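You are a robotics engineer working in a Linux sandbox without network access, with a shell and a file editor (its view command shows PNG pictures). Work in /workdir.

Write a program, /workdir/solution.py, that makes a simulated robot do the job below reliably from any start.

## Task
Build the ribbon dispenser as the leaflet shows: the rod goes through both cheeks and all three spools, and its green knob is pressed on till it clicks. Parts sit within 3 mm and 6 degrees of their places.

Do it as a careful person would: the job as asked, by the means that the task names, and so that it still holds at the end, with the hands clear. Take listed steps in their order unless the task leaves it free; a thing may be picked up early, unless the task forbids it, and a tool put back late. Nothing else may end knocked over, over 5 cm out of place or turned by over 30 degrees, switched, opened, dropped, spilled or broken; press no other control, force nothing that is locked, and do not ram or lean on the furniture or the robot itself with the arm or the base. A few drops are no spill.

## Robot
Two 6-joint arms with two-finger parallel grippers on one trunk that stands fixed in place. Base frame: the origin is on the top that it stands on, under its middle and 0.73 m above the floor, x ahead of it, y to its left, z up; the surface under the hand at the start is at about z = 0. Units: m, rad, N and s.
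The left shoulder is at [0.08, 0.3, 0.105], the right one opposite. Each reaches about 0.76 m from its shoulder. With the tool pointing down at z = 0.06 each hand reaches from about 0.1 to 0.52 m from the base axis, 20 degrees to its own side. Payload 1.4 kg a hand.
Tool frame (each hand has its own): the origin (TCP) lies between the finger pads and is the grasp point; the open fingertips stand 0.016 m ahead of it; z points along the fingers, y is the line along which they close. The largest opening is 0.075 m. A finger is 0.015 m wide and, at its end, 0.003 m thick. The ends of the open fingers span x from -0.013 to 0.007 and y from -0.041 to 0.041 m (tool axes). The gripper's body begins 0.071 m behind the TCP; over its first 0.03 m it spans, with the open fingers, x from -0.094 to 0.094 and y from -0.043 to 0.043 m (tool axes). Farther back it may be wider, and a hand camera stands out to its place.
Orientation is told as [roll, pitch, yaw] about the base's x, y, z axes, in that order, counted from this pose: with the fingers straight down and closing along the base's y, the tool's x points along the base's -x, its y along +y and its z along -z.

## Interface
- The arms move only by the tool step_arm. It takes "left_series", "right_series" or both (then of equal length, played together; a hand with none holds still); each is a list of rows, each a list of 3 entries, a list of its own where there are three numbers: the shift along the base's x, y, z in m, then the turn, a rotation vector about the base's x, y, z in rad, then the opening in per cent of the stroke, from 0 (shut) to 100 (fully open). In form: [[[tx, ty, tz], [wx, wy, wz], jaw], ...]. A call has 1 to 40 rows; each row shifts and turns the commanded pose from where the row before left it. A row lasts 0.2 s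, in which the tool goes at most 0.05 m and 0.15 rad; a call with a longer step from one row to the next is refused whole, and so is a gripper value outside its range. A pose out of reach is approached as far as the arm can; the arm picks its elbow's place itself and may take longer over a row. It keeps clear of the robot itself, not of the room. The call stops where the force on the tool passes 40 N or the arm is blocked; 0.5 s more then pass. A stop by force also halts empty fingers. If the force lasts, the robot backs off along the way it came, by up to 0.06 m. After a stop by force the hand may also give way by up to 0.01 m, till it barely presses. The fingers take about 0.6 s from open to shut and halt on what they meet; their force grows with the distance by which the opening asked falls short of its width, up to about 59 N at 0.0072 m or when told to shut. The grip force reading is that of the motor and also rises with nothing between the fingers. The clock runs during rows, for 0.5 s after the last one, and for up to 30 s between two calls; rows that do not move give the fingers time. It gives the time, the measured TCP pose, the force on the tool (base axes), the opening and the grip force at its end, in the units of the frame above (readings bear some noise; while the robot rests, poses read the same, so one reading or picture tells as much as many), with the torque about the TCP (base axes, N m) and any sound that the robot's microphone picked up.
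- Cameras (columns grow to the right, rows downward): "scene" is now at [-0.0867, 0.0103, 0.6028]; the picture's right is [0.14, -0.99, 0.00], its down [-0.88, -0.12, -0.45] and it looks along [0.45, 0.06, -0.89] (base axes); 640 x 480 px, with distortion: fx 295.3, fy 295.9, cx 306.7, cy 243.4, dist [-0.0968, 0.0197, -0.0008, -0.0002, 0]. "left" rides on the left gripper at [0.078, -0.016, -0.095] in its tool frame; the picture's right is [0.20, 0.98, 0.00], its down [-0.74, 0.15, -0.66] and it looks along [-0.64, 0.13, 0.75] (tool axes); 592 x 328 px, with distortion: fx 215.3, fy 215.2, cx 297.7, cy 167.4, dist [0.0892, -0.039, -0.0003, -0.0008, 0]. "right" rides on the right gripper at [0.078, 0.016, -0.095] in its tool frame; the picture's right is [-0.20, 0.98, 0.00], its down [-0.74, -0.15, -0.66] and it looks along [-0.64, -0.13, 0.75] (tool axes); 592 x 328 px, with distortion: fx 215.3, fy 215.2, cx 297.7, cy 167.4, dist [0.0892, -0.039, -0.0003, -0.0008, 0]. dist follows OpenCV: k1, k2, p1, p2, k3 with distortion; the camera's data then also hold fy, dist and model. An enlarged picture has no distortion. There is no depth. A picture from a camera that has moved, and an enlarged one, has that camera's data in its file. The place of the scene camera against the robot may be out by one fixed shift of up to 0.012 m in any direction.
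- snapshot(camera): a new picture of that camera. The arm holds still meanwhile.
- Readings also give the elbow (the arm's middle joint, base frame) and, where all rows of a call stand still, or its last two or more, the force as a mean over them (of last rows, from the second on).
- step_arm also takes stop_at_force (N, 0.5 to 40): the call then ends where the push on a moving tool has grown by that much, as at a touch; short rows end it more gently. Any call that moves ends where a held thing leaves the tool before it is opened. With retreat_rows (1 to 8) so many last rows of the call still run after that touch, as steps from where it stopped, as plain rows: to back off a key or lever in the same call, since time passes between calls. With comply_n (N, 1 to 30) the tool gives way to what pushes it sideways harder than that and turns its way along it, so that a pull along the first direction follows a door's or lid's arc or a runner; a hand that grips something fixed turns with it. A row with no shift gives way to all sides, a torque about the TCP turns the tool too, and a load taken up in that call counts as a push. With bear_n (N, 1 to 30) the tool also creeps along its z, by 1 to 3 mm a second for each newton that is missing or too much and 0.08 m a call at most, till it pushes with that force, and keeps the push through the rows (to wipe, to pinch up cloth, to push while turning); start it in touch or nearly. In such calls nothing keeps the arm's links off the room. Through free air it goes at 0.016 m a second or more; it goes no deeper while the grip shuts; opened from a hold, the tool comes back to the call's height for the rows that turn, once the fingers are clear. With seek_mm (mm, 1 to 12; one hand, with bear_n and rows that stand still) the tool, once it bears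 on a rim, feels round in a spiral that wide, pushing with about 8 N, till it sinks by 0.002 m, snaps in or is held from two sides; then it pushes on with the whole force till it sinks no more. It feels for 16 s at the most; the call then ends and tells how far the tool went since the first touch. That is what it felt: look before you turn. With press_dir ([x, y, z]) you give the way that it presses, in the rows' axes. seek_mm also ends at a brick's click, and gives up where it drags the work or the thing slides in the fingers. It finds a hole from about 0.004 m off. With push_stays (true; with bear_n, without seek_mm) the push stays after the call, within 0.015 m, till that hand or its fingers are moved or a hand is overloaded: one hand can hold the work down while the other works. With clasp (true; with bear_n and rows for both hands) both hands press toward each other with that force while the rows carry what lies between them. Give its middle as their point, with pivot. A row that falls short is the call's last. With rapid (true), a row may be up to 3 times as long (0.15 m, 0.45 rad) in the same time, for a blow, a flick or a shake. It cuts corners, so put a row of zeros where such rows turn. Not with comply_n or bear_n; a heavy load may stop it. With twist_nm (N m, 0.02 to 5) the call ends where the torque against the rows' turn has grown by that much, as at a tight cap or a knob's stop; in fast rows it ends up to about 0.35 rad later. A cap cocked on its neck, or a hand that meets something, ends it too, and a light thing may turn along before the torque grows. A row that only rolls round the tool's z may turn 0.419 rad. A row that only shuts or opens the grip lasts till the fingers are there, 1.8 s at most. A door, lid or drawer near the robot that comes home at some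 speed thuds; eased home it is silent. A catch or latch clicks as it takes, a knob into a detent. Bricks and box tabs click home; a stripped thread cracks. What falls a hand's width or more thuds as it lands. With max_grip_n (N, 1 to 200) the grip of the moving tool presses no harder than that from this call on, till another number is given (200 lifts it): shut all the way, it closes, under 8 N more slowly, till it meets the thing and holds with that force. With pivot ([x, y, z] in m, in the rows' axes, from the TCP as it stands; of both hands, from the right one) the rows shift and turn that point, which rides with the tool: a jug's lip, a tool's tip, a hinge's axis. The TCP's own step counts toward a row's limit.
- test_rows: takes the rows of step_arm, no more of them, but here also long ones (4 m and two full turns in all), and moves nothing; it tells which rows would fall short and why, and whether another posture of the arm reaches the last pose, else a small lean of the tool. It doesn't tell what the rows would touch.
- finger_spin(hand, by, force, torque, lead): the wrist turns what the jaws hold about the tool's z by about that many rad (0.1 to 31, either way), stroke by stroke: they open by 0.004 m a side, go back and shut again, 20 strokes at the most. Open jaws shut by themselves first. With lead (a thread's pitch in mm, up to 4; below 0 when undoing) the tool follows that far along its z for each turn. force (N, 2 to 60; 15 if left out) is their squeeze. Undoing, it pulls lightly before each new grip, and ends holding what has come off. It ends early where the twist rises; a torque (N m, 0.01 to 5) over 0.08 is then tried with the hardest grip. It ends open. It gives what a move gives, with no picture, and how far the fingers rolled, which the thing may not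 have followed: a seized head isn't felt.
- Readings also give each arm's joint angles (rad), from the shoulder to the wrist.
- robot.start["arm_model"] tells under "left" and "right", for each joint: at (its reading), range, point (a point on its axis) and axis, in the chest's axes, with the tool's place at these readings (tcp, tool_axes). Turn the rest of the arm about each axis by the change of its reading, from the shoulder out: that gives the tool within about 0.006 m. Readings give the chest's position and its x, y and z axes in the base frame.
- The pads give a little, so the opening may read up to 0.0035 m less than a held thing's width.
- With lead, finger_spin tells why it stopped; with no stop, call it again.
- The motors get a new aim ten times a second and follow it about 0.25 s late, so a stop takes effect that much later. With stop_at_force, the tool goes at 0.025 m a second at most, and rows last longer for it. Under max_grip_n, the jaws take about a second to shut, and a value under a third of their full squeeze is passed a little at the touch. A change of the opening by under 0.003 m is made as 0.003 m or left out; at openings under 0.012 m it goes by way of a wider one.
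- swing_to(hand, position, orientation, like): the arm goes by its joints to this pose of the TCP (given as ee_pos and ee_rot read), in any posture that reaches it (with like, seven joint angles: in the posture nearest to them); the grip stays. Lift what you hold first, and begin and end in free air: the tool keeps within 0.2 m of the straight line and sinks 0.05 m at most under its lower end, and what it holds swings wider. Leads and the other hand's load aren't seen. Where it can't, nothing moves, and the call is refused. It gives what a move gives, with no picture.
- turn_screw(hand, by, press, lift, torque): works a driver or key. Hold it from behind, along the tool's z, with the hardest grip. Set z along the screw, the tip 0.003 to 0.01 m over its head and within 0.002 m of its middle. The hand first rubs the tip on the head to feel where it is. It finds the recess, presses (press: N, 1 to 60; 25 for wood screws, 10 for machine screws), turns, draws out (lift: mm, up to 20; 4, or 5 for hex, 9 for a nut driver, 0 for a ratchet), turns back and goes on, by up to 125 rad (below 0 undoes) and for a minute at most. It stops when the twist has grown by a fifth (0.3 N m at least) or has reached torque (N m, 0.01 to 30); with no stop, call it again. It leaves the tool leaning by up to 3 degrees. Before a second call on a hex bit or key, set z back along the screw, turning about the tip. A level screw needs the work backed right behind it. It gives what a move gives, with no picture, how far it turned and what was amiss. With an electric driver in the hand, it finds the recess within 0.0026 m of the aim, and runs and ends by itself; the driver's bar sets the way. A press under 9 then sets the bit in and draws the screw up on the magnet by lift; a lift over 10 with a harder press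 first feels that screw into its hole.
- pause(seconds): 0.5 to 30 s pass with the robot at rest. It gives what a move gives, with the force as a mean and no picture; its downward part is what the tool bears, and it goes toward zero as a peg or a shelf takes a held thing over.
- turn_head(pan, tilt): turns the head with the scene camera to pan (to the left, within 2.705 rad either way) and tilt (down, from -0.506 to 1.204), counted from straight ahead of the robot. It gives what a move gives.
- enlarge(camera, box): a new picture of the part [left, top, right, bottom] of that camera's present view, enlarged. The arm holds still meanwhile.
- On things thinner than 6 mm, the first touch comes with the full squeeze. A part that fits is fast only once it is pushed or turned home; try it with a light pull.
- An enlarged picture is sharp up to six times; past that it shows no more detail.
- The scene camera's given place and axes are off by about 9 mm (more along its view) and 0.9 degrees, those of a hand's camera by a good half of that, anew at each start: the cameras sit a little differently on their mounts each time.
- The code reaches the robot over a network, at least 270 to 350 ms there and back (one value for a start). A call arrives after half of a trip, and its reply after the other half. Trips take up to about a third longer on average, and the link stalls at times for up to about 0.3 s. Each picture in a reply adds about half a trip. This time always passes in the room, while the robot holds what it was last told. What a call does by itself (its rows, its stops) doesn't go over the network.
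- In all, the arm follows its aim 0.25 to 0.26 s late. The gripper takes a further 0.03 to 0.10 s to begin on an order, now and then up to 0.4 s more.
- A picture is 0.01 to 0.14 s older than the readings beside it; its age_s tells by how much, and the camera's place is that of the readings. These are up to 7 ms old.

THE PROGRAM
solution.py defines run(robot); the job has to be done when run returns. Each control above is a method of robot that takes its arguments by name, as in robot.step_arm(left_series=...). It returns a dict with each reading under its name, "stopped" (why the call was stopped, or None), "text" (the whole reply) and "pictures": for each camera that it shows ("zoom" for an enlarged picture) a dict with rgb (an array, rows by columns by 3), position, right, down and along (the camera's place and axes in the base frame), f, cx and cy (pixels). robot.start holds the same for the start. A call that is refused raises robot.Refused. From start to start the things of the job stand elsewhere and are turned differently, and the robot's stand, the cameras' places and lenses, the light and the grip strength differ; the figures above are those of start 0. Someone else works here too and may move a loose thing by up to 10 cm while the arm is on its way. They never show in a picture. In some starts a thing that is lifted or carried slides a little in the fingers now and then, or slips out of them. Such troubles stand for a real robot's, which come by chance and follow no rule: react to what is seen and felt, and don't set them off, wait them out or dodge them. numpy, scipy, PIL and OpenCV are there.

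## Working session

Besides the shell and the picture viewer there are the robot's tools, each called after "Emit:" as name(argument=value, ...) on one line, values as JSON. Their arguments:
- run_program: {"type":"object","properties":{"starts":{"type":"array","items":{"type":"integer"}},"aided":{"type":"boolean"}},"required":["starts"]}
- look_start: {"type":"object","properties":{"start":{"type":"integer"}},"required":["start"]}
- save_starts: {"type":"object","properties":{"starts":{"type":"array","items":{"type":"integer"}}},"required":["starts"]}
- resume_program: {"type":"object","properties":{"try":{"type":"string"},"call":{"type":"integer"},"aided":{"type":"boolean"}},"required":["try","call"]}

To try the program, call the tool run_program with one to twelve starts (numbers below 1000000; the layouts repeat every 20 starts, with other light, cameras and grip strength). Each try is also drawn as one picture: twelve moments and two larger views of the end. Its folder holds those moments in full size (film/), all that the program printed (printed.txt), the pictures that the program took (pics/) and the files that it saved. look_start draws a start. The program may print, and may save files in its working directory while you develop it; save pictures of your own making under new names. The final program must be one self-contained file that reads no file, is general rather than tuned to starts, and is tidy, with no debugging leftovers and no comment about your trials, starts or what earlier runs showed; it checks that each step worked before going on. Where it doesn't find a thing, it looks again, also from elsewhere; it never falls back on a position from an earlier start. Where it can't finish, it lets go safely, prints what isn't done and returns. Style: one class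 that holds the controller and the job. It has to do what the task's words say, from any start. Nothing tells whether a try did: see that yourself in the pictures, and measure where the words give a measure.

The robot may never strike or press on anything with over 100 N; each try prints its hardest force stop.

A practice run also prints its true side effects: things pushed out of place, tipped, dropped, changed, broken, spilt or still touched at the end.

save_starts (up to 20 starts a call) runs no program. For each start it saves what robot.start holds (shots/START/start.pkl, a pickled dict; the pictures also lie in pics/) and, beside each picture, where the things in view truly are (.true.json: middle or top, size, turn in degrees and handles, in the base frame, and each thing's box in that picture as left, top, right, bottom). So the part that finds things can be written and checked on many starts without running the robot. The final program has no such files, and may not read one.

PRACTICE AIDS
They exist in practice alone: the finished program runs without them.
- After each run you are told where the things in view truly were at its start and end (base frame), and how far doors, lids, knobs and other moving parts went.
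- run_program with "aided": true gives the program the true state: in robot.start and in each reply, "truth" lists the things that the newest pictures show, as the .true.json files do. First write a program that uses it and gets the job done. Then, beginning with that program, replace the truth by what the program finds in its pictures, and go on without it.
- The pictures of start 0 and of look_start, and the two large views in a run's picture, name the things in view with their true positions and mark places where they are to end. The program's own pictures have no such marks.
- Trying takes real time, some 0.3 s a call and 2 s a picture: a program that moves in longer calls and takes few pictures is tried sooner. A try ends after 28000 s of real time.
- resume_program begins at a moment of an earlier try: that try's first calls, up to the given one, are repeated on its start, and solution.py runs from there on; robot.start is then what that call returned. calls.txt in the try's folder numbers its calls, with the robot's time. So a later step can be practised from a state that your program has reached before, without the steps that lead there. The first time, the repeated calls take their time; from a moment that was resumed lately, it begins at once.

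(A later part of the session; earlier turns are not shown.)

```bash
cd /workdir && wc -l src/*.py && cat src/a_geometry.py src/b_shapes.py
```

```text
  125 src/a_geometry.py
  107 src/b_shapes.py
  316 src/c_vision.py
   56 src/d_find.py
   83 src/e_arms.py
  127 src/f_plan.py
  629 src/g_control.py
 1443 total
from types import SimpleNamespace

import cv2
import numpy as np
from scipy.spatial import ConvexHull
from scipy.spatial.transform import Rotation

MM = 1e-3
DEG = np.pi / 180
X, Y, Z = np.eye(3)
DOWN = np.diag([-1.0, 1.0, -1.0])


# ---------------------------------------------------------------- poses

def rot(vector):
    return Rotation.from_rotvec(vector).as_matrix()


def rotvec(matrix):
    return Rotation.from_matrix(matrix).as_rotvec()


def frame(position=(0, 0, 0), axes=None):
    pose = np.eye(4)
    pose[:3, 3] = position
    if axes is not None:
        pose[:3, :3] = axes
    return pose


def inverse(pose):
    return frame(-pose[:3, :3].T @ pose[:3, 3], pose[:3, :3].T)


def apply(pose, points):
    return np.asarray(points, float) @ pose[:3, :3].T + pose[:3, 3]


def nudge(pose, twist):
    """Shifts a pose and turns it about its own origin, both in the world's axes."""
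    return frame(pose[:3, 3] + twist[:3], rot(twist[3:]) @ pose[:3, :3])


def twist_to(pose, goal):
    return np.r_[goal[:3, 3] - pose[:3, 3], rotvec(goal[:3, :3] @ pose[:3, :3].T)]


def unit(vector):
    return vector / np.maximum(np.linalg.norm(vector, axis=-1, keepdims=True), 1e-12)


def wrap(angle, period=2 * np.pi):
    return (angle + period / 2) % period - period / 2


def heading(vector):
    return np.arctan2(vector[1], vector[0])


def turn_between(a, b):
    """The smallest turn that takes direction a to direction b."""
    axis = np.cross(a, b)
    return rot(unit(axis) * np.arctan2(np.linalg.norm(axis), a @ b))


# ---------------------------------------------------------------- shapes
# A shape is a few convex solids and points along the edges that a camera may see. Sizes are in mm.

def edge_points(a, b, spacing=2.0):
    count = max(1, int(round(np.linalg.norm(b - a) / spacing)))
    share = (np.arange(count) + 0.5) / count
    return np.c_[(a + share[:, None] * (b - a)) * MM, np.tile(unit(b - a), (count, 1))]


def solid(corners, colour, outlined=True):
    """A convex solid. Its gentle edges keep both face normals, since they show only in outline."""
    hull = ConvexHull(np.array(corners, float))
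    edges = [np.zeros((0, 12))]
    for face, others in enumerate(hull.neighbors if outlined else []):
        for k, other in enumerate(others):
            near, far = hull.equations[[face, other], :3]
            if other < face or near @ far > 0.99999:
                continue
            points = edge_points(*hull.points[np.delete(hull.simplices[face], k)])
            normals = np.r_[near, far] if near @ far > np.cos(20 * DEG) else np.zeros(6)
            edges.append(np.c_[points, np.tile(normals, (len(points), 1))])
    planes = np.unique(np.round(hull.equations, 4), axis=0) * [1, 1, 1, MM]
    corners = hull.points[hull.vertices] * MM
    middle = (corners.min(0) + corners.max(0)) / 2
    body = SimpleNamespace(planes=planes, colour=colour, corners=corners, middle=middle,
                           radius=np.linalg.norm(corners - middle, axis=1).max())
    return SimpleNamespace(solids=[body], edges=np.vstack(edges))


def drawn(points):
    """A closed line on a surface, such as the rim of a hole."""
    points = np.array(points, float)
    edges = np.vstack([edge_points(a, b) for a, b in zip(points, np.roll(points, -1, 0))])
    return SimpleNamespace(solids=[], edges=np.c_[edges, np.zeros((len(edges), 6))])


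def union(*shapes):
    return SimpleNamespace(solids=[s for shape in shapes for s in shape.solids],
                           edges=np.vstack([shape.edges for shape in shapes]))


def prism(outline, axis, low, high, colour, outlined=True):
    return solid([np.insert(np.array(p, float), axis, w) for p in outline for w in (low, high)], colour, outlined)


def rectangle(half_x, half_y, x=0.0, y=0.0):
    return [(x + a * half_x, y + b * half_y) for a, b in ((1, 1), (-1, 1), (-1, -1), (1, -1))]


def ring(x, radius, sides=40):
    return [(x, radius * np.cos(a), radius * np.sin(a)) for a in np.arange(sides) * 2 * np.pi / sides]


def lathe(profile, colour):
    return solid([p for x, radius in profile for p in ring(x, radius)], colour)


def mirrored(outline):
    return list(outline) + [(-a, b) for a, b in outline]


# Every part has its x axis along the rod, pointing from the knob's end to the black head's end.

PLATE = 18.0
HOLE = 30.6
TAB = 10.0
AXIS = (PLATE + HOLE) * MM
ROD_HEIGHT = AXIS - 0.8 * MM
SLOT = 66.0 * MM
ROD = 163.0 * MM     # from the middle of the head to the tip
SPOOLS = {"red": (30, -34), "yellow": (24, 6), "blue": (18, 40)}     # width and middle of the bay
CHEEKS = ("cheek 1", "cheek 2")
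BOARDS = {"base": (85, 40), "rod rest": (100, 45), "rack": (42, 40), "spool rest": (85, 35)}


def trough(half_length, floor, bottom, outside):
    outline = [(floor, bottom), (outside, bottom), (outside, bottom + 14), (floor + 13.8, bottom + 14)]
    return [prism([(side * y, z) for y, z in outline], 0, -half_length, half_length, "wood") for side in (1, -1)]


def slots(x, z):
    return [drawn([(*p, z) for p in rectangle(4.25, 20.3, side * x)]) for side in (1, -1)]


def base_shape():
    outline = [(a * (80 + 5 * np.cos(t)), b * (35 + 5 * np.sin(t)))
               for a in (1, -1) for b in (1, -1) for t in np.linspace(0, np.pi / 2, 7)]
    section = mirrored([(6.05, PLATE), (6.05, PLATE + 12.8), (3.05, PLATE + 16.85)])
    dividers = [prism([(x + dx, z) for dx, z in section], 1, -20, 20, "wood") for x in (-55.5, -12.5, 24.5, 55.5)]
    return union(prism(outline, 2, PLATE - 15.7, PLATE, "wood"), *trough(61.5, 8.35, PLATE, 27.05), *dividers,
                 *slots(66.05, PLATE))


def cheek_shape():
    arc = [(23.6 * np.cos(t), 23.6 * np.sin(t)) for t in np.linspace(11.8, 168.2, 25) * DEG]
    tab = mirrored([(20, -HOLE), (20, -HOLE - TAB)])
    return union(prism(arc + mirrored([(30.5, -HOLE)]), 0, -4, 4, "wood"), prism(tab, 0, -4, 4, "wood"),
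                 drawn(ring(4, 5.8, 24)), drawn(ring(-4, 5.8, 24)))


def spool_shape(colour):
    half = SPOOLS[colour][0] / 2
    parts = [lathe([(1.3 - half, 25), (half - 1.3, 25)], colour)]
    for side in (1, -1):
        for radius, proud, paint in ((27, 0, "white"), (22.8, 0.02, colour), (13, 0.04, "white")):
            parts.append(lathe([(side * (half - 1.3), radius), (side * (half + proud), radius)], paint))
        parts.append(drawn(ring(side * half, 8, 24)))
    return union(*parts)


def rod_shape():
    return union(lathe([(-163, 3.5), (-161.5, 5), (-11, 5)], "wood"),
                 lathe([(-11, 10), (-9, 12), (7, 12), (11, 8)], "black"))


def knob_shape():
    return union(lathe([(11, 10), (9, 12), (-7, 12), (-11, 8)], "green"), drawn(ring(11, 6.1, 24)))


def rod_rest_shape():
    blocks = [prism([(y + side * a, z) for a, z in section], 0, x - half, x + half, "wood", False)
              for x, y, half, section in ((-62, 26, 5, ((0, 4.5), (0, 16), (8, 24), (13, 24), (13, 4.5))),
                                          (34, 26, 5, ((0, 4.5), (0, 16), (8, 24), (13, 24), (13, 4.5))),
                                          (-70, -24, 9, ((0, 4.5), (10, 15), (15, 15), (15, 4.5))))
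              for side in (1, -1)]
    return union(prism(rectangle(100, 45), 2, 0, 4.5, "wood"), *blocks)


def hand_shape(gap, camera):
    """Fingers, palm, wrist and camera in the tool's frame; only the fingertips' outline is for fitting."""
    sections = ((16, -2.9, 7.7, 2.0), (10, -8.8, 8.7, 2.9), (-5, -20.8, 8.4, 5.2), (-28, -36.2, 9.5, 12.3),
                (-58, -60, 10, 24.4))
    cube = apply(camera, [(x * MM, y * MM, z * MM) for x, y in rectangle(13, 13) for z in (-26, -1)]) / MM
    stalk = [end + [0, y, z] for y, z in rectangle(6, 6) for end in (cube.mean(0), np.array([-44, 0, -120]))]
    parts = [prism(rectangle(47, max(gap / 2 / MM + 25, 43), -37), 2, -85, -58, "black", False),
             prism(rectangle(30, 30, -44), 2, -200, -85, "black", False),
             solid(cube, "black", False), solid(stalk, "black", False)]
    for side in (1, -1):
        for pair in zip(sections, sections[1:]):
            piece = solid([(x, side * (gap / 2 / MM + y), z)
                           for z, low, high, thick in pair for x in (low, high) for y in (0, thick)], "black")
            lengthwise = (np.abs(piece.edges[:, 5]) > 0.1) | (piece.edges[:, 2] > 15.9 * MM)
            piece.edges = piece.edges[lengthwise & (piece.edges[:, 2] > -28 * MM)]
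            parts.append(piece)
    return union(*parts)


def stand_shape(shoulders):
    """The plates under the two arms, of which only the inner ends are for fitting, and the pole of the head."""
    outline = mirrored([(36, 94), (30, 100), (36, -94), (30, -100)])
    plates = union(*[prism(point[:2] / MM + outline, 2, 0, 2, "grey") for point in shoulders])
    plates.edges = plates.edges[np.abs(plates.edges[:, 1]) < abs(shoulders[0][1]) - 0.07]
    foot = [(y, z) for _, y, z in ring(0, 53, 16)]
    pole = [(x, y, z) for back, z in ((0, 45), (-80, 450)) for x, y in rectangle(20, 20, back)]
    return union(plates, prism(foot, 2, 0, 12, "other", False), prism(rectangle(36, 36), 2, 0, 45, "other", False),
                 solid(pole, "other", False),
                 *[prism(rectangle(40, 40, *point[:2] / MM), 2, 2, 150, "other", False) for point in shoulders])


def all_shapes():
    shapes = {"base": base_shape(), "rod": rod_shape(), "knob": knob_shape(), "rod rest": rod_rest_shape(),
              "rack": union(prism(rectangle(42, 40), 2, 0, 15, "wood"), *slots(26, 15)),
              "spool rest": union(prism(rectangle(85, 35), 2, 0, 4, "wood"), *trough(85, 6.4, 4, 25))}
    shapes.update({name: cheek_shape() for name in CHEEKS})
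    shapes.update({name: spool_shape(name) for name in SPOOLS})
    return shapes
```

```bash
cd /workdir && cat src/c_vision.py src/d_find.py
```

```text
# ---------------------------------------------------------------- pictures

COLOURS = ["other", "wood", "white", "grey", "black", "red", "yellow", "blue", "green", "table"]


def ramp(value, none, full):
    return np.clip((value - none) / (full - none), 0, 1)


def log_colour(rgb):
    """Log brightness, redness and blueness."""
    level = np.log(rgb.astype(np.float32) + 8)
    return np.stack([level[..., 1], level[..., 0] - level[..., 1], level[..., 2] - level[..., 1]], -1)


def table_colour(rgb, before=None):
    """The green table's colour in this picture; all other colours are judged against it."""
    tone = log_colour(cv2.resize(rgb, None, fx=0.25, fy=0.25, interpolation=cv2.INTER_AREA)).reshape(-1, 3)
    if before is None:
        table = (tone[:, 1] < -0.05) & (tone[:, 2] < -0.03) & (tone[:, 0] > 4.2)
    else:
        table = (np.abs(tone[:, 1:] - before[1:]).max(1) < 0.09) & (tone[:, 0] > 4.0)
    if table.mean() < 0.06:
        return np.array([5.1, -0.17, -0.2]) if before is None else before
    return np.median(tone[table], 0)


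def likeness(tone, rgb):
    """How well each pixel fits each of COLOURS, from 0 to 1."""
    light, red, blue = tone[..., 0], tone[..., 1], tone[..., 2]
    glare = ramp(rgb[..., 0], 246, 252)
    grey = ramp(red, -0.08, 0.02) * ramp(red, 0.45, 0.33) * ramp(blue, -0.15, -0.03) * ramp(blue, 0.5, 0.35)
    black = grey * ramp(light, -0.35, -0.65)
    wood = ramp(red, 0.06, 0.2) * ramp(red, 1.1, 0.85) * np.maximum(ramp(blue, 0.12, 0.0), ramp(light, 0.1, 0.3))
    return np.stack([
        1 - 0.8 * np.maximum(black, 0.7 * wood),
        np.maximum(wood, glare),
        ramp(red, 0.0, 0.08) * ramp(red, 0.6, 0.4) * ramp(blue, -0.2, -0.08) * ramp(light, -1.1, -0.7),
        grey * ramp(light, 0.1, -0.1) * ramp(light, -1.2, -0.9),
        black,
        ramp(red, 0.55, 0.8) * ramp(blue, -0.3, -0.1),
        ramp(red, 0.0, 0.12) * ramp(red, 0.8, 0.6) * ramp(blue, -0.2, -0.45),
        ramp(blue, 0.22, 0.42) * ramp(red, 0.35, 0.2),
        ramp(red, -0.1, -0.25) * ramp(blue, 0.25, 0.1),
        ramp(np.abs(red), 0.16, 0.08) * ramp(np.abs(blue), 0.22, 0.12) * ramp(light, -1.2, -0.8)], -1)


def camera_pose(picture):
    axes = np.array([picture["right"], picture["down"], picture["along"]]).T
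    return frame(picture["position"], Rotation.from_matrix(axes).as_matrix())


def lens_matrix(picture):
    return np.array([[picture["f"], 0, picture["cx"]], [0, picture.get("fy", picture["f"]), picture["cy"]], [0, 0, 1]])


def make_view(picture, camera):
    """A picture without lens distortion, ready for measuring; camera is the body that took it."""
    rgb, lens = np.ascontiguousarray(picture["rgb"]), lens_matrix(picture)
    if picture.get("dist") is not None:
        rgb = cv2.undistort(rgb, lens, np.array(picture["dist"], float))
    return SimpleNamespace(rgb=rgb, smooth=cv2.GaussianBlur(rgb.astype(np.float32), (0, 0), 0.6), layers={},
                           table=table_colour(rgb, camera.table), camera=camera, size=np.array(rgb.shape[1::-1]),
                           focal=np.diag(lens)[:2].copy(), centre=lens[:2, 2])


def layer(view, blur):
    """Tone (3 channels) and colour likeness of the smoothed picture."""
    if blur not in view.layers:
        smooth = cv2.GaussianBlur(view.rgb.astype(np.float32), (0, 0), blur)
        tone = (log_colour(smooth) - view.table).astype(np.float32)
        view.layers[blur] = tone, likeness(tone, smooth).astype(np.float32)
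    return view.layers[blur]


def project(view, points):
    local = apply(inverse(where(view.camera)), points)
    return local[..., :2] / np.maximum(local[..., 2:], 1e-3) * view.focal + view.centre


def rays(view, pixels):
    flat = (np.asarray(pixels, float) - view.centre) / view.focal
    return unit(np.concatenate([flat, np.ones(flat.shape[:-1] + (1,))], -1)) @ where(view.camera)[:3, :3].T


def zoom_box(camera, points, margin):
    """The part of a camera's picture that holds these points with a margin round them."""
    size = np.array(camera.picture["rgb"].shape[1::-1])
    local = apply(inverse(where(camera)), points)
    local = np.vstack([local + margin * np.array([a, a, 0]) for a in (1, -1)])
    flat = np.clip(local[:, :2] / np.maximum(local[:, 2:], 0.02), -1.4, 1.4)
    pixels = cv2.projectPoints(np.c_[flat, np.ones(len(flat))], np.zeros(3), np.zeros(3), lens_matrix(camera.picture),
                               np.array(camera.picture["dist"], float))[0].reshape(-1, 2).clip(0, size)
    half = size * np.clip((np.ptp(pixels, axis=0) / size).max(), 1 / 6, 1) / 2
    middle = np.clip((pixels.min(0) + pixels.max(0)) / 2, half, size - half)
    return np.rint(np.r_[middle - half, middle + half]).astype(int).tolist()


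# ---------------------------------------------------------------- fitting shapes to pictures
# A body (part, hand or camera) rides on a parent or stands in the world. Its slack says how far it may be from
# where it is expected, along and about its own axes.

def slack(shift, turn):
    return np.r_[np.broadcast_to(shift, 3) * MM, np.broadcast_to(turn, 3) * DEG] + 1e-7


def attach(thing, parent, pose, play):
    thing.parent, thing.slack = parent, play
    thing.local = thing.expected = pose if parent is None else inverse(where(parent)) @ pose
    return thing


def body(name, shape, parent, pose, play):
    return attach(SimpleNamespace(name=name, shape=shape, seen=0.0, count=0), parent, pose, play)


def where(thing):
    return thing.local if thing.parent is None else where(thing.parent) @ thing.local


def lineage(thing):
    return [] if thing is None else [thing] + lineage(thing.parent)


def rides_on(thing, carrier):
    return any(link is carrier for link in lineage(thing))


def corners(thing):
    return apply(where(thing), np.vstack([part.corners for part in thing.shape.solids]))


def cast(eye, directions, scene, inset=0.0):
    """Distance to the first solid along each ray, that solid's colour, and how far its face there looks up."""
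    distance, upward = np.full(len(directions), np.inf), np.ones(len(directions))
    colour = np.zeros(len(directions), int)
    for thing in scene:
        pose, solids = where(thing), thing.shape.solids
        origin, local = apply(inverse(pose), eye), directions @ pose[:3, :3]
        middles = np.array([part.middle for part in solids]) - origin
        passes = (middles @ local.T) ** 2 > ((middles ** 2).sum(1) - [part.radius ** 2 for part in solids])[:, None]
        for k in np.flatnonzero(passes.any(1)):
            near, planes = np.flatnonzero(passes[k]), solids[k].planes
            rate = local[near] @ planes[:, :3].T + 1e-12
            reach = -(planes[:, :3] @ origin + planes[:, 3] + inset) / rate
            face = np.where(rate < 0, reach, -np.inf).argmax(1)
            enter = reach[np.arange(len(near)), face]
            hit = (enter < np.where(rate >= 0, reach, np.inf).min(1)) & (enter > 0) & (enter < distance[near])
            distance[near[hit]] = enter[hit]
            colour[near[hit]] = COLOURS.index(solids[k].colour)
            upward[near[hit]] = planes[face[hit], :3] @ pose[2, :3]
    return distance, colour, upward


def visible_edges(view, things, scene, margin, most=600, least=1.0):
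    """The edge points of things that show in a view, with the colours and shades due on their two sides."""
    camera, found = where(view.camera), []
    eye = camera[:3, 3]
    for owner, thing in enumerate(things):
        pose, edges = where(thing), thing.shape.edges
        sight = edges[:, :3] - apply(inverse(pose), eye)
        edges = edges[(sight * edges[:, 6:9]).sum(1) * (sight * edges[:, 9:]).sum(1) <= 0]
        points = apply(pose, edges[:, :3])
        pixels = project(view, points)
        along = project(view, apply(pose, edges[:, :3] + MM * edges[:, 3:6])) - pixels
        depth = (points - eye) @ camera[:3, 2]
        keep = ((pixels > 3) & (pixels < view.size - 4)).all(1) & (depth > 0.02)
        keep = np.flatnonzero(keep & (np.linalg.norm(along, axis=1) * depth > 0.25 * MM * view.focal[0]))
        keep = keep[np.linspace(0, len(keep) - 1, min(most, len(keep))).astype(int)]
        found.append((points[keep], pixels[keep], unit(along[keep])[:, ::-1] * [1, -1], np.full(len(keep), owner)))
    found = [np.concatenate(column) for column in zip(*found)]
    clear = cast(eye, unit(found[0] - eye), scene, 0.12 * MM)[0] > np.linalg.norm(found[0] - eye, axis=1)
    points, pixels, normal, owner = (column[clear] for column in found)
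    across = normal * margin * (least + (1 - least) * (0.618 * np.arange(len(points)) % 1))[:, None]
    beside = rays(view, np.vstack([pixels - across, pixels + across]))
    _, sides, upward = (values.reshape(2, -1) for values in cast(eye, beside, scene))
    shows = (sides != COLOURS.index("black")).any(0)
    return SimpleNamespace(points=points[shows], pixels=pixels[shows], normal=normal[shows], owner=owner[shows],
                           across=across[shows], sides=sides.T[shows], shading=(upward[1] - upward[0])[shows])


def contrast(step):
    return np.sqrt(step[..., 0] ** 2 + 6 * step[..., 1] ** 2 + 3 * step[..., 2] ** 2)


def edge_score(view, pixels, edges, blur):
    """How well the colours and shades on both sides of the edges agree with the picture, for rows of places."""
    tone, like = layer(view, blur)
    lights, colours, inside = [], 0.0, True
    for sign, own, other in ((-1, *edges.sides.T), (1, *edges.sides.T[::-1])):
        spot = np.rint(pixels + sign * edges.across).astype(np.int32)
        inside = inside & ((spot >= 0) & (spot < view.size)).all(-1)
        index = (spot[..., 1] * view.size[0] + spot[..., 0]) * inside
        lights.append(np.take(tone, 3 * index))
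        colours = colours + (np.take(like, index * len(COLOURS) + own) - np.take(like, index * len(COLOURS) + other))
    step = np.clip((lights[1] - lights[0]) / 0.3, -1, 1)
    shades = 0.5 * step * np.clip(edges.shading / 0.3, -1, 1) + 0.3 * np.abs(step)
    score = np.where(edges.sides[:, 0] == edges.sides[:, 1], shades, colours) * inside
    return score @ edges.weight / (edges.weight.sum() + 4)


def search(views, things, scene, mover, spread, gaps=(12, 7, 4), seed=0):
    """Moves one body, with all that rides on it, to where the things' edges fit the views best."""
    random, start, pose = np.random.default_rng(seed), mover.local, where(mover)
    riding, size = rides_on(views[0].camera, mover), 40 + 35 * int((spread > 1e-4).sum())
    twists = random.normal(size=(size, 6)) * spread * np.linspace(0, 1.5, size)[:, None] ** 0.5
    for gap in gaps:
        before, after = (pose, where(mover)) if riding else (where(mover), pose)
        outlines = [visible_edges(view, things, scene, gap, 130 + 500 // len(things), 0.25) for view in views]
        for edges in outlines:
            edges.weight = ((edges.normal @ edges.normal.T) ** 16).sum(1) ** -0.6
        score, trial = np.full(size, -np.inf), twists
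        for _ in range(8):
            shifts, turns = trial[:, None, :3], rot(trial[:, 3:])
            new = -0.002 * np.square(trial / spread).sum(1)
            for view, edges in zip(views, outlines):
                points = apply(inverse(before), edges.points)
                moved = (points - shifts) @ turns if riding else points @ turns.transpose(0, 2, 1) + shifts
                new += edge_score(view, project(view, apply(after, moved)), edges, 1 + gap / 16)
            twists, score = np.where((new > score)[:, None], trial, twists), np.maximum(new, score)
            leaders = twists[np.argsort(-score)[random.integers(size // 6, size=size)]]
            trial = twists + random.uniform(0.2, 0.9, (size, 1)) * (leaders - twists) + \
                random.uniform(0.05, 0.7, (size, 1)) * (random.permutation(twists) - random.permutation(twists))
        best = twists[score.argmax()]
        mover.local = start @ frame(best[:3], rot(best[3:]))


def sample(image, spots):
    spots = spots.astype(np.float32)
    return cv2.remap(image, spots[..., 0], spots[..., 1], cv2.INTER_LINEAR, borderMode=cv2.BORDER_REPLICATE)


def find_edges(view, edges, reach):
    """Looks across each edge point for the real edge: its offset in pixels and how clear it is."""
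    if not len(edges.points):
        return np.zeros((2, 0))
    steps = np.arange(-reach - 3, reach + 3.1, 0.5)
    line = edges.pixels[:, None] + steps[:, None] * edges.normal[:, None]
    along = edges.normal[:, None, ::-1] * [1, -1]
    rgb = sum(sample(view.smooth, line + shift * along) for shift in (-3, -1.5, 0, 1.5, 3)) / 5
    tone = log_colour(rgb) - view.table
    like, rows = likeness(tone, rgb), np.arange(len(rgb))
    fit = like[rows, :-12, edges.sides[:, 0]] * like[rows, 12:, edges.sides[:, 1]]
    level = (rgb[:, 2:-10] + rgb[:, 10:-2]) / 2 + 8
    slope = (rgb[:, 8:-4] - rgb[:, 4:-8]) / level
    slope = np.stack([slope[..., 1], slope[..., 0] - slope[..., 1], slope[..., 2] - slope[..., 1]], -1)
    same = (edges.sides[:, 0] == edges.sides[:, 1])[:, None]
    strength = contrast(slope)
    clear = fit * ramp(strength, np.where(same, 0.025, 0.06), np.where(same, 0.14, 0.35))
    middle = strength[:, 1:-1]
    peak = (middle >= strength[:, :-2]) & (middle > strength[:, 2:])
    offsets = steps[7:-7]
    merit = peak * clear[:, 1:-1] * middle ** 0.5 * np.exp(-0.5 * (offsets / (0.6 * reach)) ** 2)
    k = merit.argmax(1)
    low, top, high = strength[rows, k], strength[rows, k + 1], strength[rows, k + 2]
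    fraction = np.clip((high - low) / np.maximum(2 * (2 * top - low - high), 1e-6), -0.5, 0.5)
    return offsets[k] + 0.5 * fraction, (peak * clear[:, 1:-1])[rows, k]


def refine(views, things, scene, reaches=(6, 4, 2.5), free=None):
    """Fits the free bodies (else the things, cameras and their carriers) to the views; notes how much was seen."""
    free = free or [link for end in things + [view.camera for view in views] for link in lineage(end)]
    bodies = {b.name: b for b in free}
    slot = {name: slice(6 * i, 6 * i + 6) for i, name in enumerate(bodies)}
    spread = np.concatenate([b.slack for b in bodies.values()])
    for reach in reaches:
        measures = []
        for index, view in enumerate(views):
            eye, axes = where(view.camera)[:3, 3], where(view.camera)[:3, :3]
            edges = visible_edges(view, things, scene, 3)
            local = (edges.points - eye) @ axes
            pull = edges.normal * view.focal / local[:, 2:]
            pull = np.c_[pull, -(pull * local[:, :2]).sum(1) / local[:, 2]] @ axes.T
            row = np.zeros((len(local), len(spread)))
            for name, b in bodies.items():
                sign = np.array([float(rides_on(thing, b)) - rides_on(view.camera, b) for thing in things])
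                own = sign[edges.owner, None] * pull @ where(b)[:3, :3]
                row[:, slot[name]] = np.c_[own, np.cross(apply(inverse(where(b)), edges.points), own)]
            measures.append((row * spread, *find_edges(view, edges, reach), edges.owner, np.full(len(row), index)))
        rows, offsets, weights, owners, sources = (np.concatenate(column) for column in zip(*measures))
        drift = np.concatenate([twist_to(frame(), inverse(b.expected) @ b.local) for b in bodies.values()]) / spread
        step = np.zeros(len(spread))
        for scale in np.linspace(reach / 2, max(0.7, reach / 5), 6):
            weight = 0.3 * weights / (1 + ((offsets - rows @ step) / scale) ** 2) ** 2
            firmness = rows.T @ (rows * weight[:, None]) + np.eye(len(spread))
            step = np.linalg.solve(firmness, rows.T @ (weight * offsets) - drift)
        for name, b in bodies.items():
            twist = (step * spread)[slot[name]]
            b.local = b.local @ frame(twist[:3], rot(twist[3:]))
    found = ramp(weights, 0.05, 0.4) * (np.abs(offsets - rows @ step) < 1.3)
    for owner, thing in enumerate(things):
        parts = [found[(owners == owner) & (sources == index)] for index in range(len(views))]
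        thing.count = found[owners == owner].sum()
        thing.seen = thing.count / max((owners == owner).sum(), 10)
        thing.seen_by = {view.camera.name: (part.sum(), len(part)) for view, part in zip(views, parts)}


def lock_on(views, things, scene, mover, spreads):
    """Fits one body to the views from where it is, and after searches till two fits agree; keeps the best fit."""
    free = [mover] + [thing for thing in things if thing.parent is not None and thing is not mover]
    start, fits = [b.local for b in free], []
    for seed, spread in enumerate([None, *spreads]):
        for b, place in zip(free, start):
            b.local = place
        if spread is not None:
            search(views, things, scene, mover, spread, seed=seed)
        refine(views, things, scene, free=free)
        fits.append((sum(thing.count for thing in things), max(thing.seen for thing in things), [b.local for b in free]))
        fits.sort(key=lambda fit: -fit[0])
        if seed and fits[0][1] > 0.7 and (seed > 1 or fits[1][0] > 0.95 * fits[0][0]):
            break
    note("   lock", mover.name, [int(fit[0]) for fit in fits])
    for b, place in zip(free, fits[0][2]):
        b.local = place


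# ---------------------------------------------------------------- finding things on the table

CELL = 4 * MM
MAP_LOW, MAP_HIGH = np.array([-0.08, -0.6]), np.array([0.6, 0.56])


def table_map(view, image, height):
    """An image of the view resampled onto a grid on the table (rows along x, columns along y)."""
    xs, ys = (np.arange(low, high, CELL) for low, high in zip(MAP_LOW, MAP_HIGH))
    grid = np.stack([*np.meshgrid(xs, ys, indexing="ij"), np.full((len(xs), len(ys)), height)], -1)
    pixels = project(view, grid).astype(np.float32)
    return cv2.remap(np.ascontiguousarray(image), pixels[..., 0], pixels[..., 1], cv2.INTER_LINEAR)


def table_room(view):
    """For each cell of the table's grid, how far it is from anything that is not bare table."""
    bare = table_map(view, layer(view, 0.7)[1][..., COLOURS.index("table")], 0.0) > 0.3
    return cv2.distanceTransform(cv2.medianBlur(bare.astype(np.uint8), 3), cv2.DIST_L2, 5) * CELL


def board_guesses(view, name, count):
    """Likely poses of a wooden board: rectangles of its size that are not table, with table round them."""
    tone, like = layer(view, 0.7)
    wood, table = like[..., COLOURS.index("wood")], like[..., COLOURS.index("table")]
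    if name == "base":
        wood = wood * (0.6 + 0.4 * ramp(tone[..., 1], 0.33, 0.45))
    on_it = {"rod rest": ["green"], "rack": []}.get(name, list(SPOOLS))
    filled = np.max([wood] + [like[..., COLOURS.index(colour)] for colour in on_it], 0)
    filled, table = (table_map(view, image, 0.012) for image in (filled, table))
    half = np.array(BOARDS[name]) * MM
    offsets = np.stack(np.meshgrid(*[np.arange(-33, 34) * CELL] * 2, indexing="ij"), -1)
    yaws = np.arange(0, 180, 7.5) * DEG
    scores = []
    for yaw in yaws:
        beyond = (np.abs(offsets @ rot(Z * yaw)[:2, :2]) - half).max(-1)
        inner, rim = (mask / mask.sum() for mask in (beyond < 0, (beyond > 0.005) & (beyond < 0.02)))
        scores.append(cv2.filter2D(filled, -1, inner) ** 2 * cv2.filter2D(table, -1, rim))
    best, which = np.max(scores, 0), np.argmax(scores, 0)
    guesses = []
    for _ in range(count):
        i, j = np.unravel_index(best.argmax(), best.shape)
        if best[i, j] < 0.08:
            break
        guesses.append(frame([*(MAP_LOW + CELL * np.array([i, j])), 0], rot(Z * yaws[which[i, j]])))
        cv2.circle(best, (int(j), int(i)), 12, 0, -1)
    return guesses


def blob_guesses(view, mask, height, area):
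    """Middles of the patches of a mask whose size comes nearest to that area (square metres)."""
    patches = (table_map(view, mask.astype(np.float32), height) > 0.5).astype(np.uint8)
    count, _, stats, middles = cv2.connectedComponentsWithStats(patches)
    misfit = np.abs(np.log(stats[1:, cv2.CC_STAT_AREA] * CELL ** 2 / area))
    return [np.r_[MAP_LOW + CELL * middles[1 + k, ::-1], height] for k in np.argsort(misfit) if misfit[k] < 1.8]
```

```bash
cd /workdir && cat src/e_arms.py src/f_plan.py
```

```text
# ---------------------------------------------------------------- arms

HANDS = ("left", "right")
CAMERAS = ("scene", *HANDS)
JOINTS = [0, 1, 3, 4, 5, 6]
STROKE = 0.075
STIFFNESS = np.array([80, 80, 80, 10, 10, 10])     # of the joints, N m / rad


def other_hand(hand):
    return HANDS[hand == "left"]


def tool_axes(yaw, tilt):
    """Fingers down, then leant away from the hand's camera by tilt, then turned about the vertical (degrees)."""
    return rot(Z * yaw * DEG) @ rot(-Y * tilt * DEG) @ DOWN


def arm_model(model, chest):
    return SimpleNamespace(rest=np.array(model["at"])[JOINTS], limits=np.array(model["range"])[JOINTS],
                           points=np.array(model["point"])[JOINTS] + chest, axes=unit(np.array(model["axis"])[JOINTS]),
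                           tool=frame(np.array(model["tcp"]) + chest, rot(rotvec(np.array(model["tool_axes"]).T))))


def forward(arm, angles):
    """Tool poses, Jacobians and joint places for rows of joint angles."""
    moved = np.tile(np.eye(4), (len(angles), 1, 1))
    points, axes = [], []
    for point, axis, turn in zip(arm.points, arm.axes, (angles - arm.rest).T):
        points.append(moved[:, :3, :3] @ point + moved[:, :3, 3])
        axes.append(moved[:, :3, :3] @ axis)
        joint = np.tile(np.eye(4), (len(angles), 1, 1))
        joint[:, :3, :3] = rot(turn[:, None] * axis)
        joint[:, :3, 3] = point - joint[:, :3, :3] @ point
        moved = moved @ joint
    tool, points, axes = moved @ arm.tool, np.stack(points, 1), np.stack(axes, 1)
    return tool, np.concatenate([np.cross(axes, tool[:, None, :3, 3] - points), axes], 2).transpose(0, 2, 1), points


def solve_arm(arm, poses):
    """Joint angles for tool poses, and how far each set stays inside its limits (below 0: out of reach)."""
    poses = np.reshape(poses, (-1, 4, 4))
    wrists = poses[:, :3, :3] @ apply(inverse(arm.tool), arm.points[4]) + poses[:, :3, 3]
    bearing = heading((wrists - arm.points[0]).T) - heading(arm.points[4] - arm.points[0])
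    angles = np.tile(arm.rest, (len(poses), 1))
    angles[:, 0] += bearing * np.sign(arm.axes[0, 2])
    left_over = forward(arm, angles)[0][:, :3, :3].transpose(0, 2, 1) @ poses[:, :3, :3]
    roll = np.arctan2(left_over[:, 1, 0] - left_over[:, 0, 1], left_over[:, 0, 0] + left_over[:, 1, 1])
    angles[:, 5] += roll * np.sign(arm.axes[5] @ arm.tool[:3, 2])
    for _ in range(16):
        tool, jacobian, _ = forward(arm, angles)
        miss = np.c_[poses[:, :3, 3] - tool[:, :3, 3], rotvec(poses[:, :3, :3] @ tool[:, :3, :3].transpose(0, 2, 1))]
        if np.abs(miss).max() < 1e-5:
            break
        across = jacobian.transpose(0, 2, 1)
        step = np.linalg.solve(across @ jacobian + 1e-5 * np.eye(6), across @ miss[..., None])[..., 0]
        angles += step * np.minimum(1, 0.4 / (np.abs(step).max(1, keepdims=True) + 1e-9))
    angles[:, 5] = wrap(angles[:, 5])
    margin = np.minimum(angles - arm.limits[:, 0], arm.limits[:, 1] - angles).min(1)
    margin = np.min([margin, angles[:, 2] - 0.3, angles[:, 1] + 0.78], 0)
    return angles, np.where(np.abs(miss).max(1) < 1e-3, margin, -1.0)


def arm_shape(arm, angles):
    """Shoulder, upper arm and forearm in the world's frame."""
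    points = forward(arm, angles[None])[2][0] / MM
    points = [points[0] * [1, 1, 0], *points[1:5]]
    ball = 34 * np.vstack([np.eye(3), -np.eye(3)]) @ rot(Z * (heading(points[3] - points[0]) + np.pi / 4)).T
    return union(*[solid(np.vstack([a + ball, b + ball]), "other", False) for a, b in zip(points, points[1:])])


def clearance(points, scene):
    """How near any of these points comes to the table or to a thing."""
    nearest = points[:, 2].min()
    for thing in scene:
        local = apply(inverse(where(thing)), points)
        for part in thing.shape.solids:
            near = local[np.linalg.norm(local - part.middle, axis=1) < part.radius + max(nearest, 0)]
            if len(near):
                nearest = min(nearest, (near @ part.planes[:, :3].T + part.planes[:, 3]).max(1).min())
    return nearest


# ---------------------------------------------------------------- where parts wait and where they go

ON_TABLE = slack((3, 3, 0.2), (0.1, 0.1, 2))
SHIFTED = slack((10, 10, 0), (0, 0, 5))
IN_SLOT = slack(0.4, (0.7, 2, 0.7))
IN_BAY = slack(0.5, (0, 1, 1))
IN_TROUGH = slack((5, 1, 1), (0, 2, 2))
IN_HOLES = slack((3, 0.5, 0.5), (0, 0.3, 0.3))
ROD_GUIDED = slack((2, 0.5, 0.5), (0, 0.7, 0.2))
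LOOSE = slack(3, 3)
MOST_SAG = slack((5, 5, 12), 1.5)
WAITING = {"cheek 1": ("rack", (26, 0, 15 + HOLE), IN_SLOT), "cheek 2": ("rack", (-26, 0, 15 + HOLE), IN_SLOT),
           "red": ("spool rest", (56, 0, 36), IN_TROUGH), "yellow": ("spool rest", (-60, 0, 36), IN_TROUGH),
           "blue": ("spool rest", (-4, 0, 36), IN_TROUGH), "rod": ("rod rest", (79.5, 26, 22.5), IN_TROUGH),
           "knob": ("rod rest", (-70, -24, 22), IN_TROUGH)}
PLACES = {"cheek 1": -SLOT, "cheek 2": SLOT, **{colour: bay * MM for colour, (_, bay) in SPOOLS.items()},
          "rod": 0.081, "knob": -0.083}
WORK_SPOT, WORK_YAW = np.array([0.22, 0.02]), -90 * DEG
HOVER = 0.035
PECKS = np.array([(0, 0), (1, -2.5), (-1, 2.5), (-2.8, -1), (2.8, 1), (1, -5.5), (-1, 5.5)])


def raised(pose, height):
    return nudge(pose, [0, 0, height, 0, 0, 0])


def grips(name):
    """Ways to hold a part: the tool's pose in the part's frame. The final ones serve to fit the part."""
    def family(yaws, tilts, spot, pad, width, final, cost=0.0):
        return [SimpleNamespace(pose=frame((spot - tool_axes(yaw, tilt) @ pad) * MM, tool_axes(yaw, tilt)), cost=cost,
                                width=width * MM, opening=min((width + 22) * MM, STROKE), final=final,
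                                tilt=35 * (final and name in ("rod", "knob")))
                for yaw in yaws for tilt in tilts]
    faces, sides = (90, -90), (0, 180)
    if name == "base":
        return family(sides, (0, 15), (0, 0, PLATE + 3), (3, 0, 16), 54, True)
    if name in CHEEKS:
        return family(faces, (-10, 0, 10, 20, 30), (0, 0, 12), (-3, 0, 3), 8, True)
    if name in SPOOLS:
        return family(faces, (0,), (0, 0, 15), (-2, 0, 0), SPOOLS[name][0], True)
    if name == "rod":
        return family((180,), (35,), (2, 0, 0), (0, 0, 6), 24, True) + \
            family(sides, (-20, 0, 20, 35), (-30, 0, 0), (0, 0, 11), 10, False)
    return family((0,), (35,), (-1, 0, 0), (2, 0, 10), 24, True) + \
        family(faces, (-15, 0, 20, 35), (0, 0, 0), (0, 0, 10), 22, False) + \
        family(sides, (-15, 0, 20), (0, 0, 0), (0, 0, 10), 24, False)


def equivalents(name, pose):
    """The poses in which a part looks the same."""
    if name in CHEEKS:
        return [pose, pose @ frame(axes=rot(Z * np.pi))]
    if name == "base":
        return [pose]
    turns = [pose @ frame(axes=rot(X * turn)) for turn in np.arange(0, 360, 10) * DEG]
    return turns + [turn @ frame(axes=rot(Z * np.pi)) for turn in turns] * (name in SPOOLS)


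def holder_places(name):
    """Poses on the holders in which a part lies still."""
    holder, place, _ = WAITING[name]
    places = [(holder, place, 0)]
    if name == "knob":
        places += [("rack", (x, 0, 26.2), yaw) for x in (-26, 26) for yaw in (90, -90)]
    return [(holder, frame(np.array(place) * MM, rot(Z * yaw * DEG))) for holder, place, yaw in places]


def table_places(name):
    """Poses on the bare table from which a part may suit a hand, the handiest first."""
    if name == "rod":
        handy, height, turns = (0.3, -0.2), 12, [rot(Z * yaw * DEG) @ rot(-Y * 2.6 * DEG) for yaw in (-105, -135, -80)]
    elif name == "knob":
        handy, height, turns = (0.33, 0.05), 12, [rot(Z * yaw * DEG) for yaw in (-70, -40, -100)]
    else:
        handy, height = (0.28, 0), SPOOLS[name][0] / 2 if name in SPOOLS else 4
        turns = [rot(Z * yaw * DEG) @ rot(Y * np.pi / 2) for yaw in ((110, -110, 180) if name in CHEEKS else (0,))]
    spots = grid(np.arange(0.12, 0.45, 0.03), np.arange(-0.4, 0.3, 0.03))
    spots = spots[np.argsort(np.linalg.norm((spots - handy) * [1, 0.6], axis=1))]
    return [frame((*spot, height * MM), turn) for spot in spots for turn in turns]


def hand_points(gap, camera):
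    """Points spread through a hand, for testing what it would touch."""
    return np.vstack([(part.corners[:, None] * share + part.corners * (1 - share))[np.triu_indices(len(part.corners))]
                      for part in hand_shape(gap, camera).solids for share in (0.3, 0.7)])


def board_gaps(spots, yaws, obstacles):
    """For the base at each spot and yaw, its distance to each obstacle (middle, yaw, half size, height)."""
    gaps = []
    for middle, yaw, half, _ in obstacles:
        offset, turn = spots - middle, yaws - yaw
        mixing = np.abs([np.cos(turn), np.sin(turn)])
        apart = [np.abs(offset[..., 0] * np.cos(along + k * np.pi / 2) + offset[..., 1] * np.sin(along + k * np.pi / 2))
                 - own[k] - other[0] * mixing[k] - other[1] * mixing[1 - k]
                 for along, own, other in ((yaws, np.array(BOARDS["base"]) * MM, half),
                                           (yaw, half, np.array(BOARDS["base"]) * MM)) for k in (0, 1)]
        gaps.append(np.max(np.broadcast_arrays(*apart), 0))
    return np.stack(gaps, -1)


def grid(*ranges):
    return np.stack(np.meshgrid(*ranges, indexing="ij"), -1).reshape(-1, len(ranges))


def work_place(obstacles):
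    """Where the base is free and lies across between the arms, with the knob's end on the left: x, y and yaw."""
    places = grid(np.arange(0.13, 0.33, 0.005), np.arange(-0.08, 0.12, 0.005), WORK_YAW + np.arange(-20, 21, 5) * DEG)
    room = board_gaps(places[:, :2], places[:, 2], obstacles).min(-1)
    cost = np.linalg.norm((places[:, :2] - WORK_SPOT) * [1, 1.5], axis=1) + 0.15 * np.abs(places[:, 2] - WORK_YAW)
    return places[np.argmin(cost + 4 * np.maximum(0, 0.02 - room))]


def base_way(start, end, obstacles):
    """Places from start to end that keep the base off the obstacles, or else over the lowest; and their heights."""
    vias = grid(np.arange(0.1, 0.34, 0.02), np.arange(-0.16, 0.17, 0.02), [0, 0.15, 0.5], [0, 0.15, 0.5])
    turn = end[2] - start[2]
    stops = [np.broadcast_to(start, (len(vias), 3)), np.c_[vias[:, :2], start[2] + turn * vias[:, 2]],
             np.c_[vias[:, :2], end[2] - turn * vias[:, 3]], np.broadcast_to(end, (len(vias), 3))]
    ways = np.concatenate([np.linspace(a, b, 13, axis=1)[:, 1:] for a, b in zip(stops, stops[1:])], 1)
    gaps = board_gaps(ways[..., :2], ways[..., 2], obstacles)
    tops = np.array([obstacle[3] for obstacle in obstacles])
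    length = np.linalg.norm(vias[:, :2] - start[:2], axis=1) + np.linalg.norm(vias[:, :2] - end[:2], axis=1)
    best = np.argmin((ramp(gaps, 0.025, -0.01) ** 2 * tops).sum((1, 2)) + 0.1 * length)
    return ways[best], ((gaps[best] < 0.008) * tops).max(-1)
```

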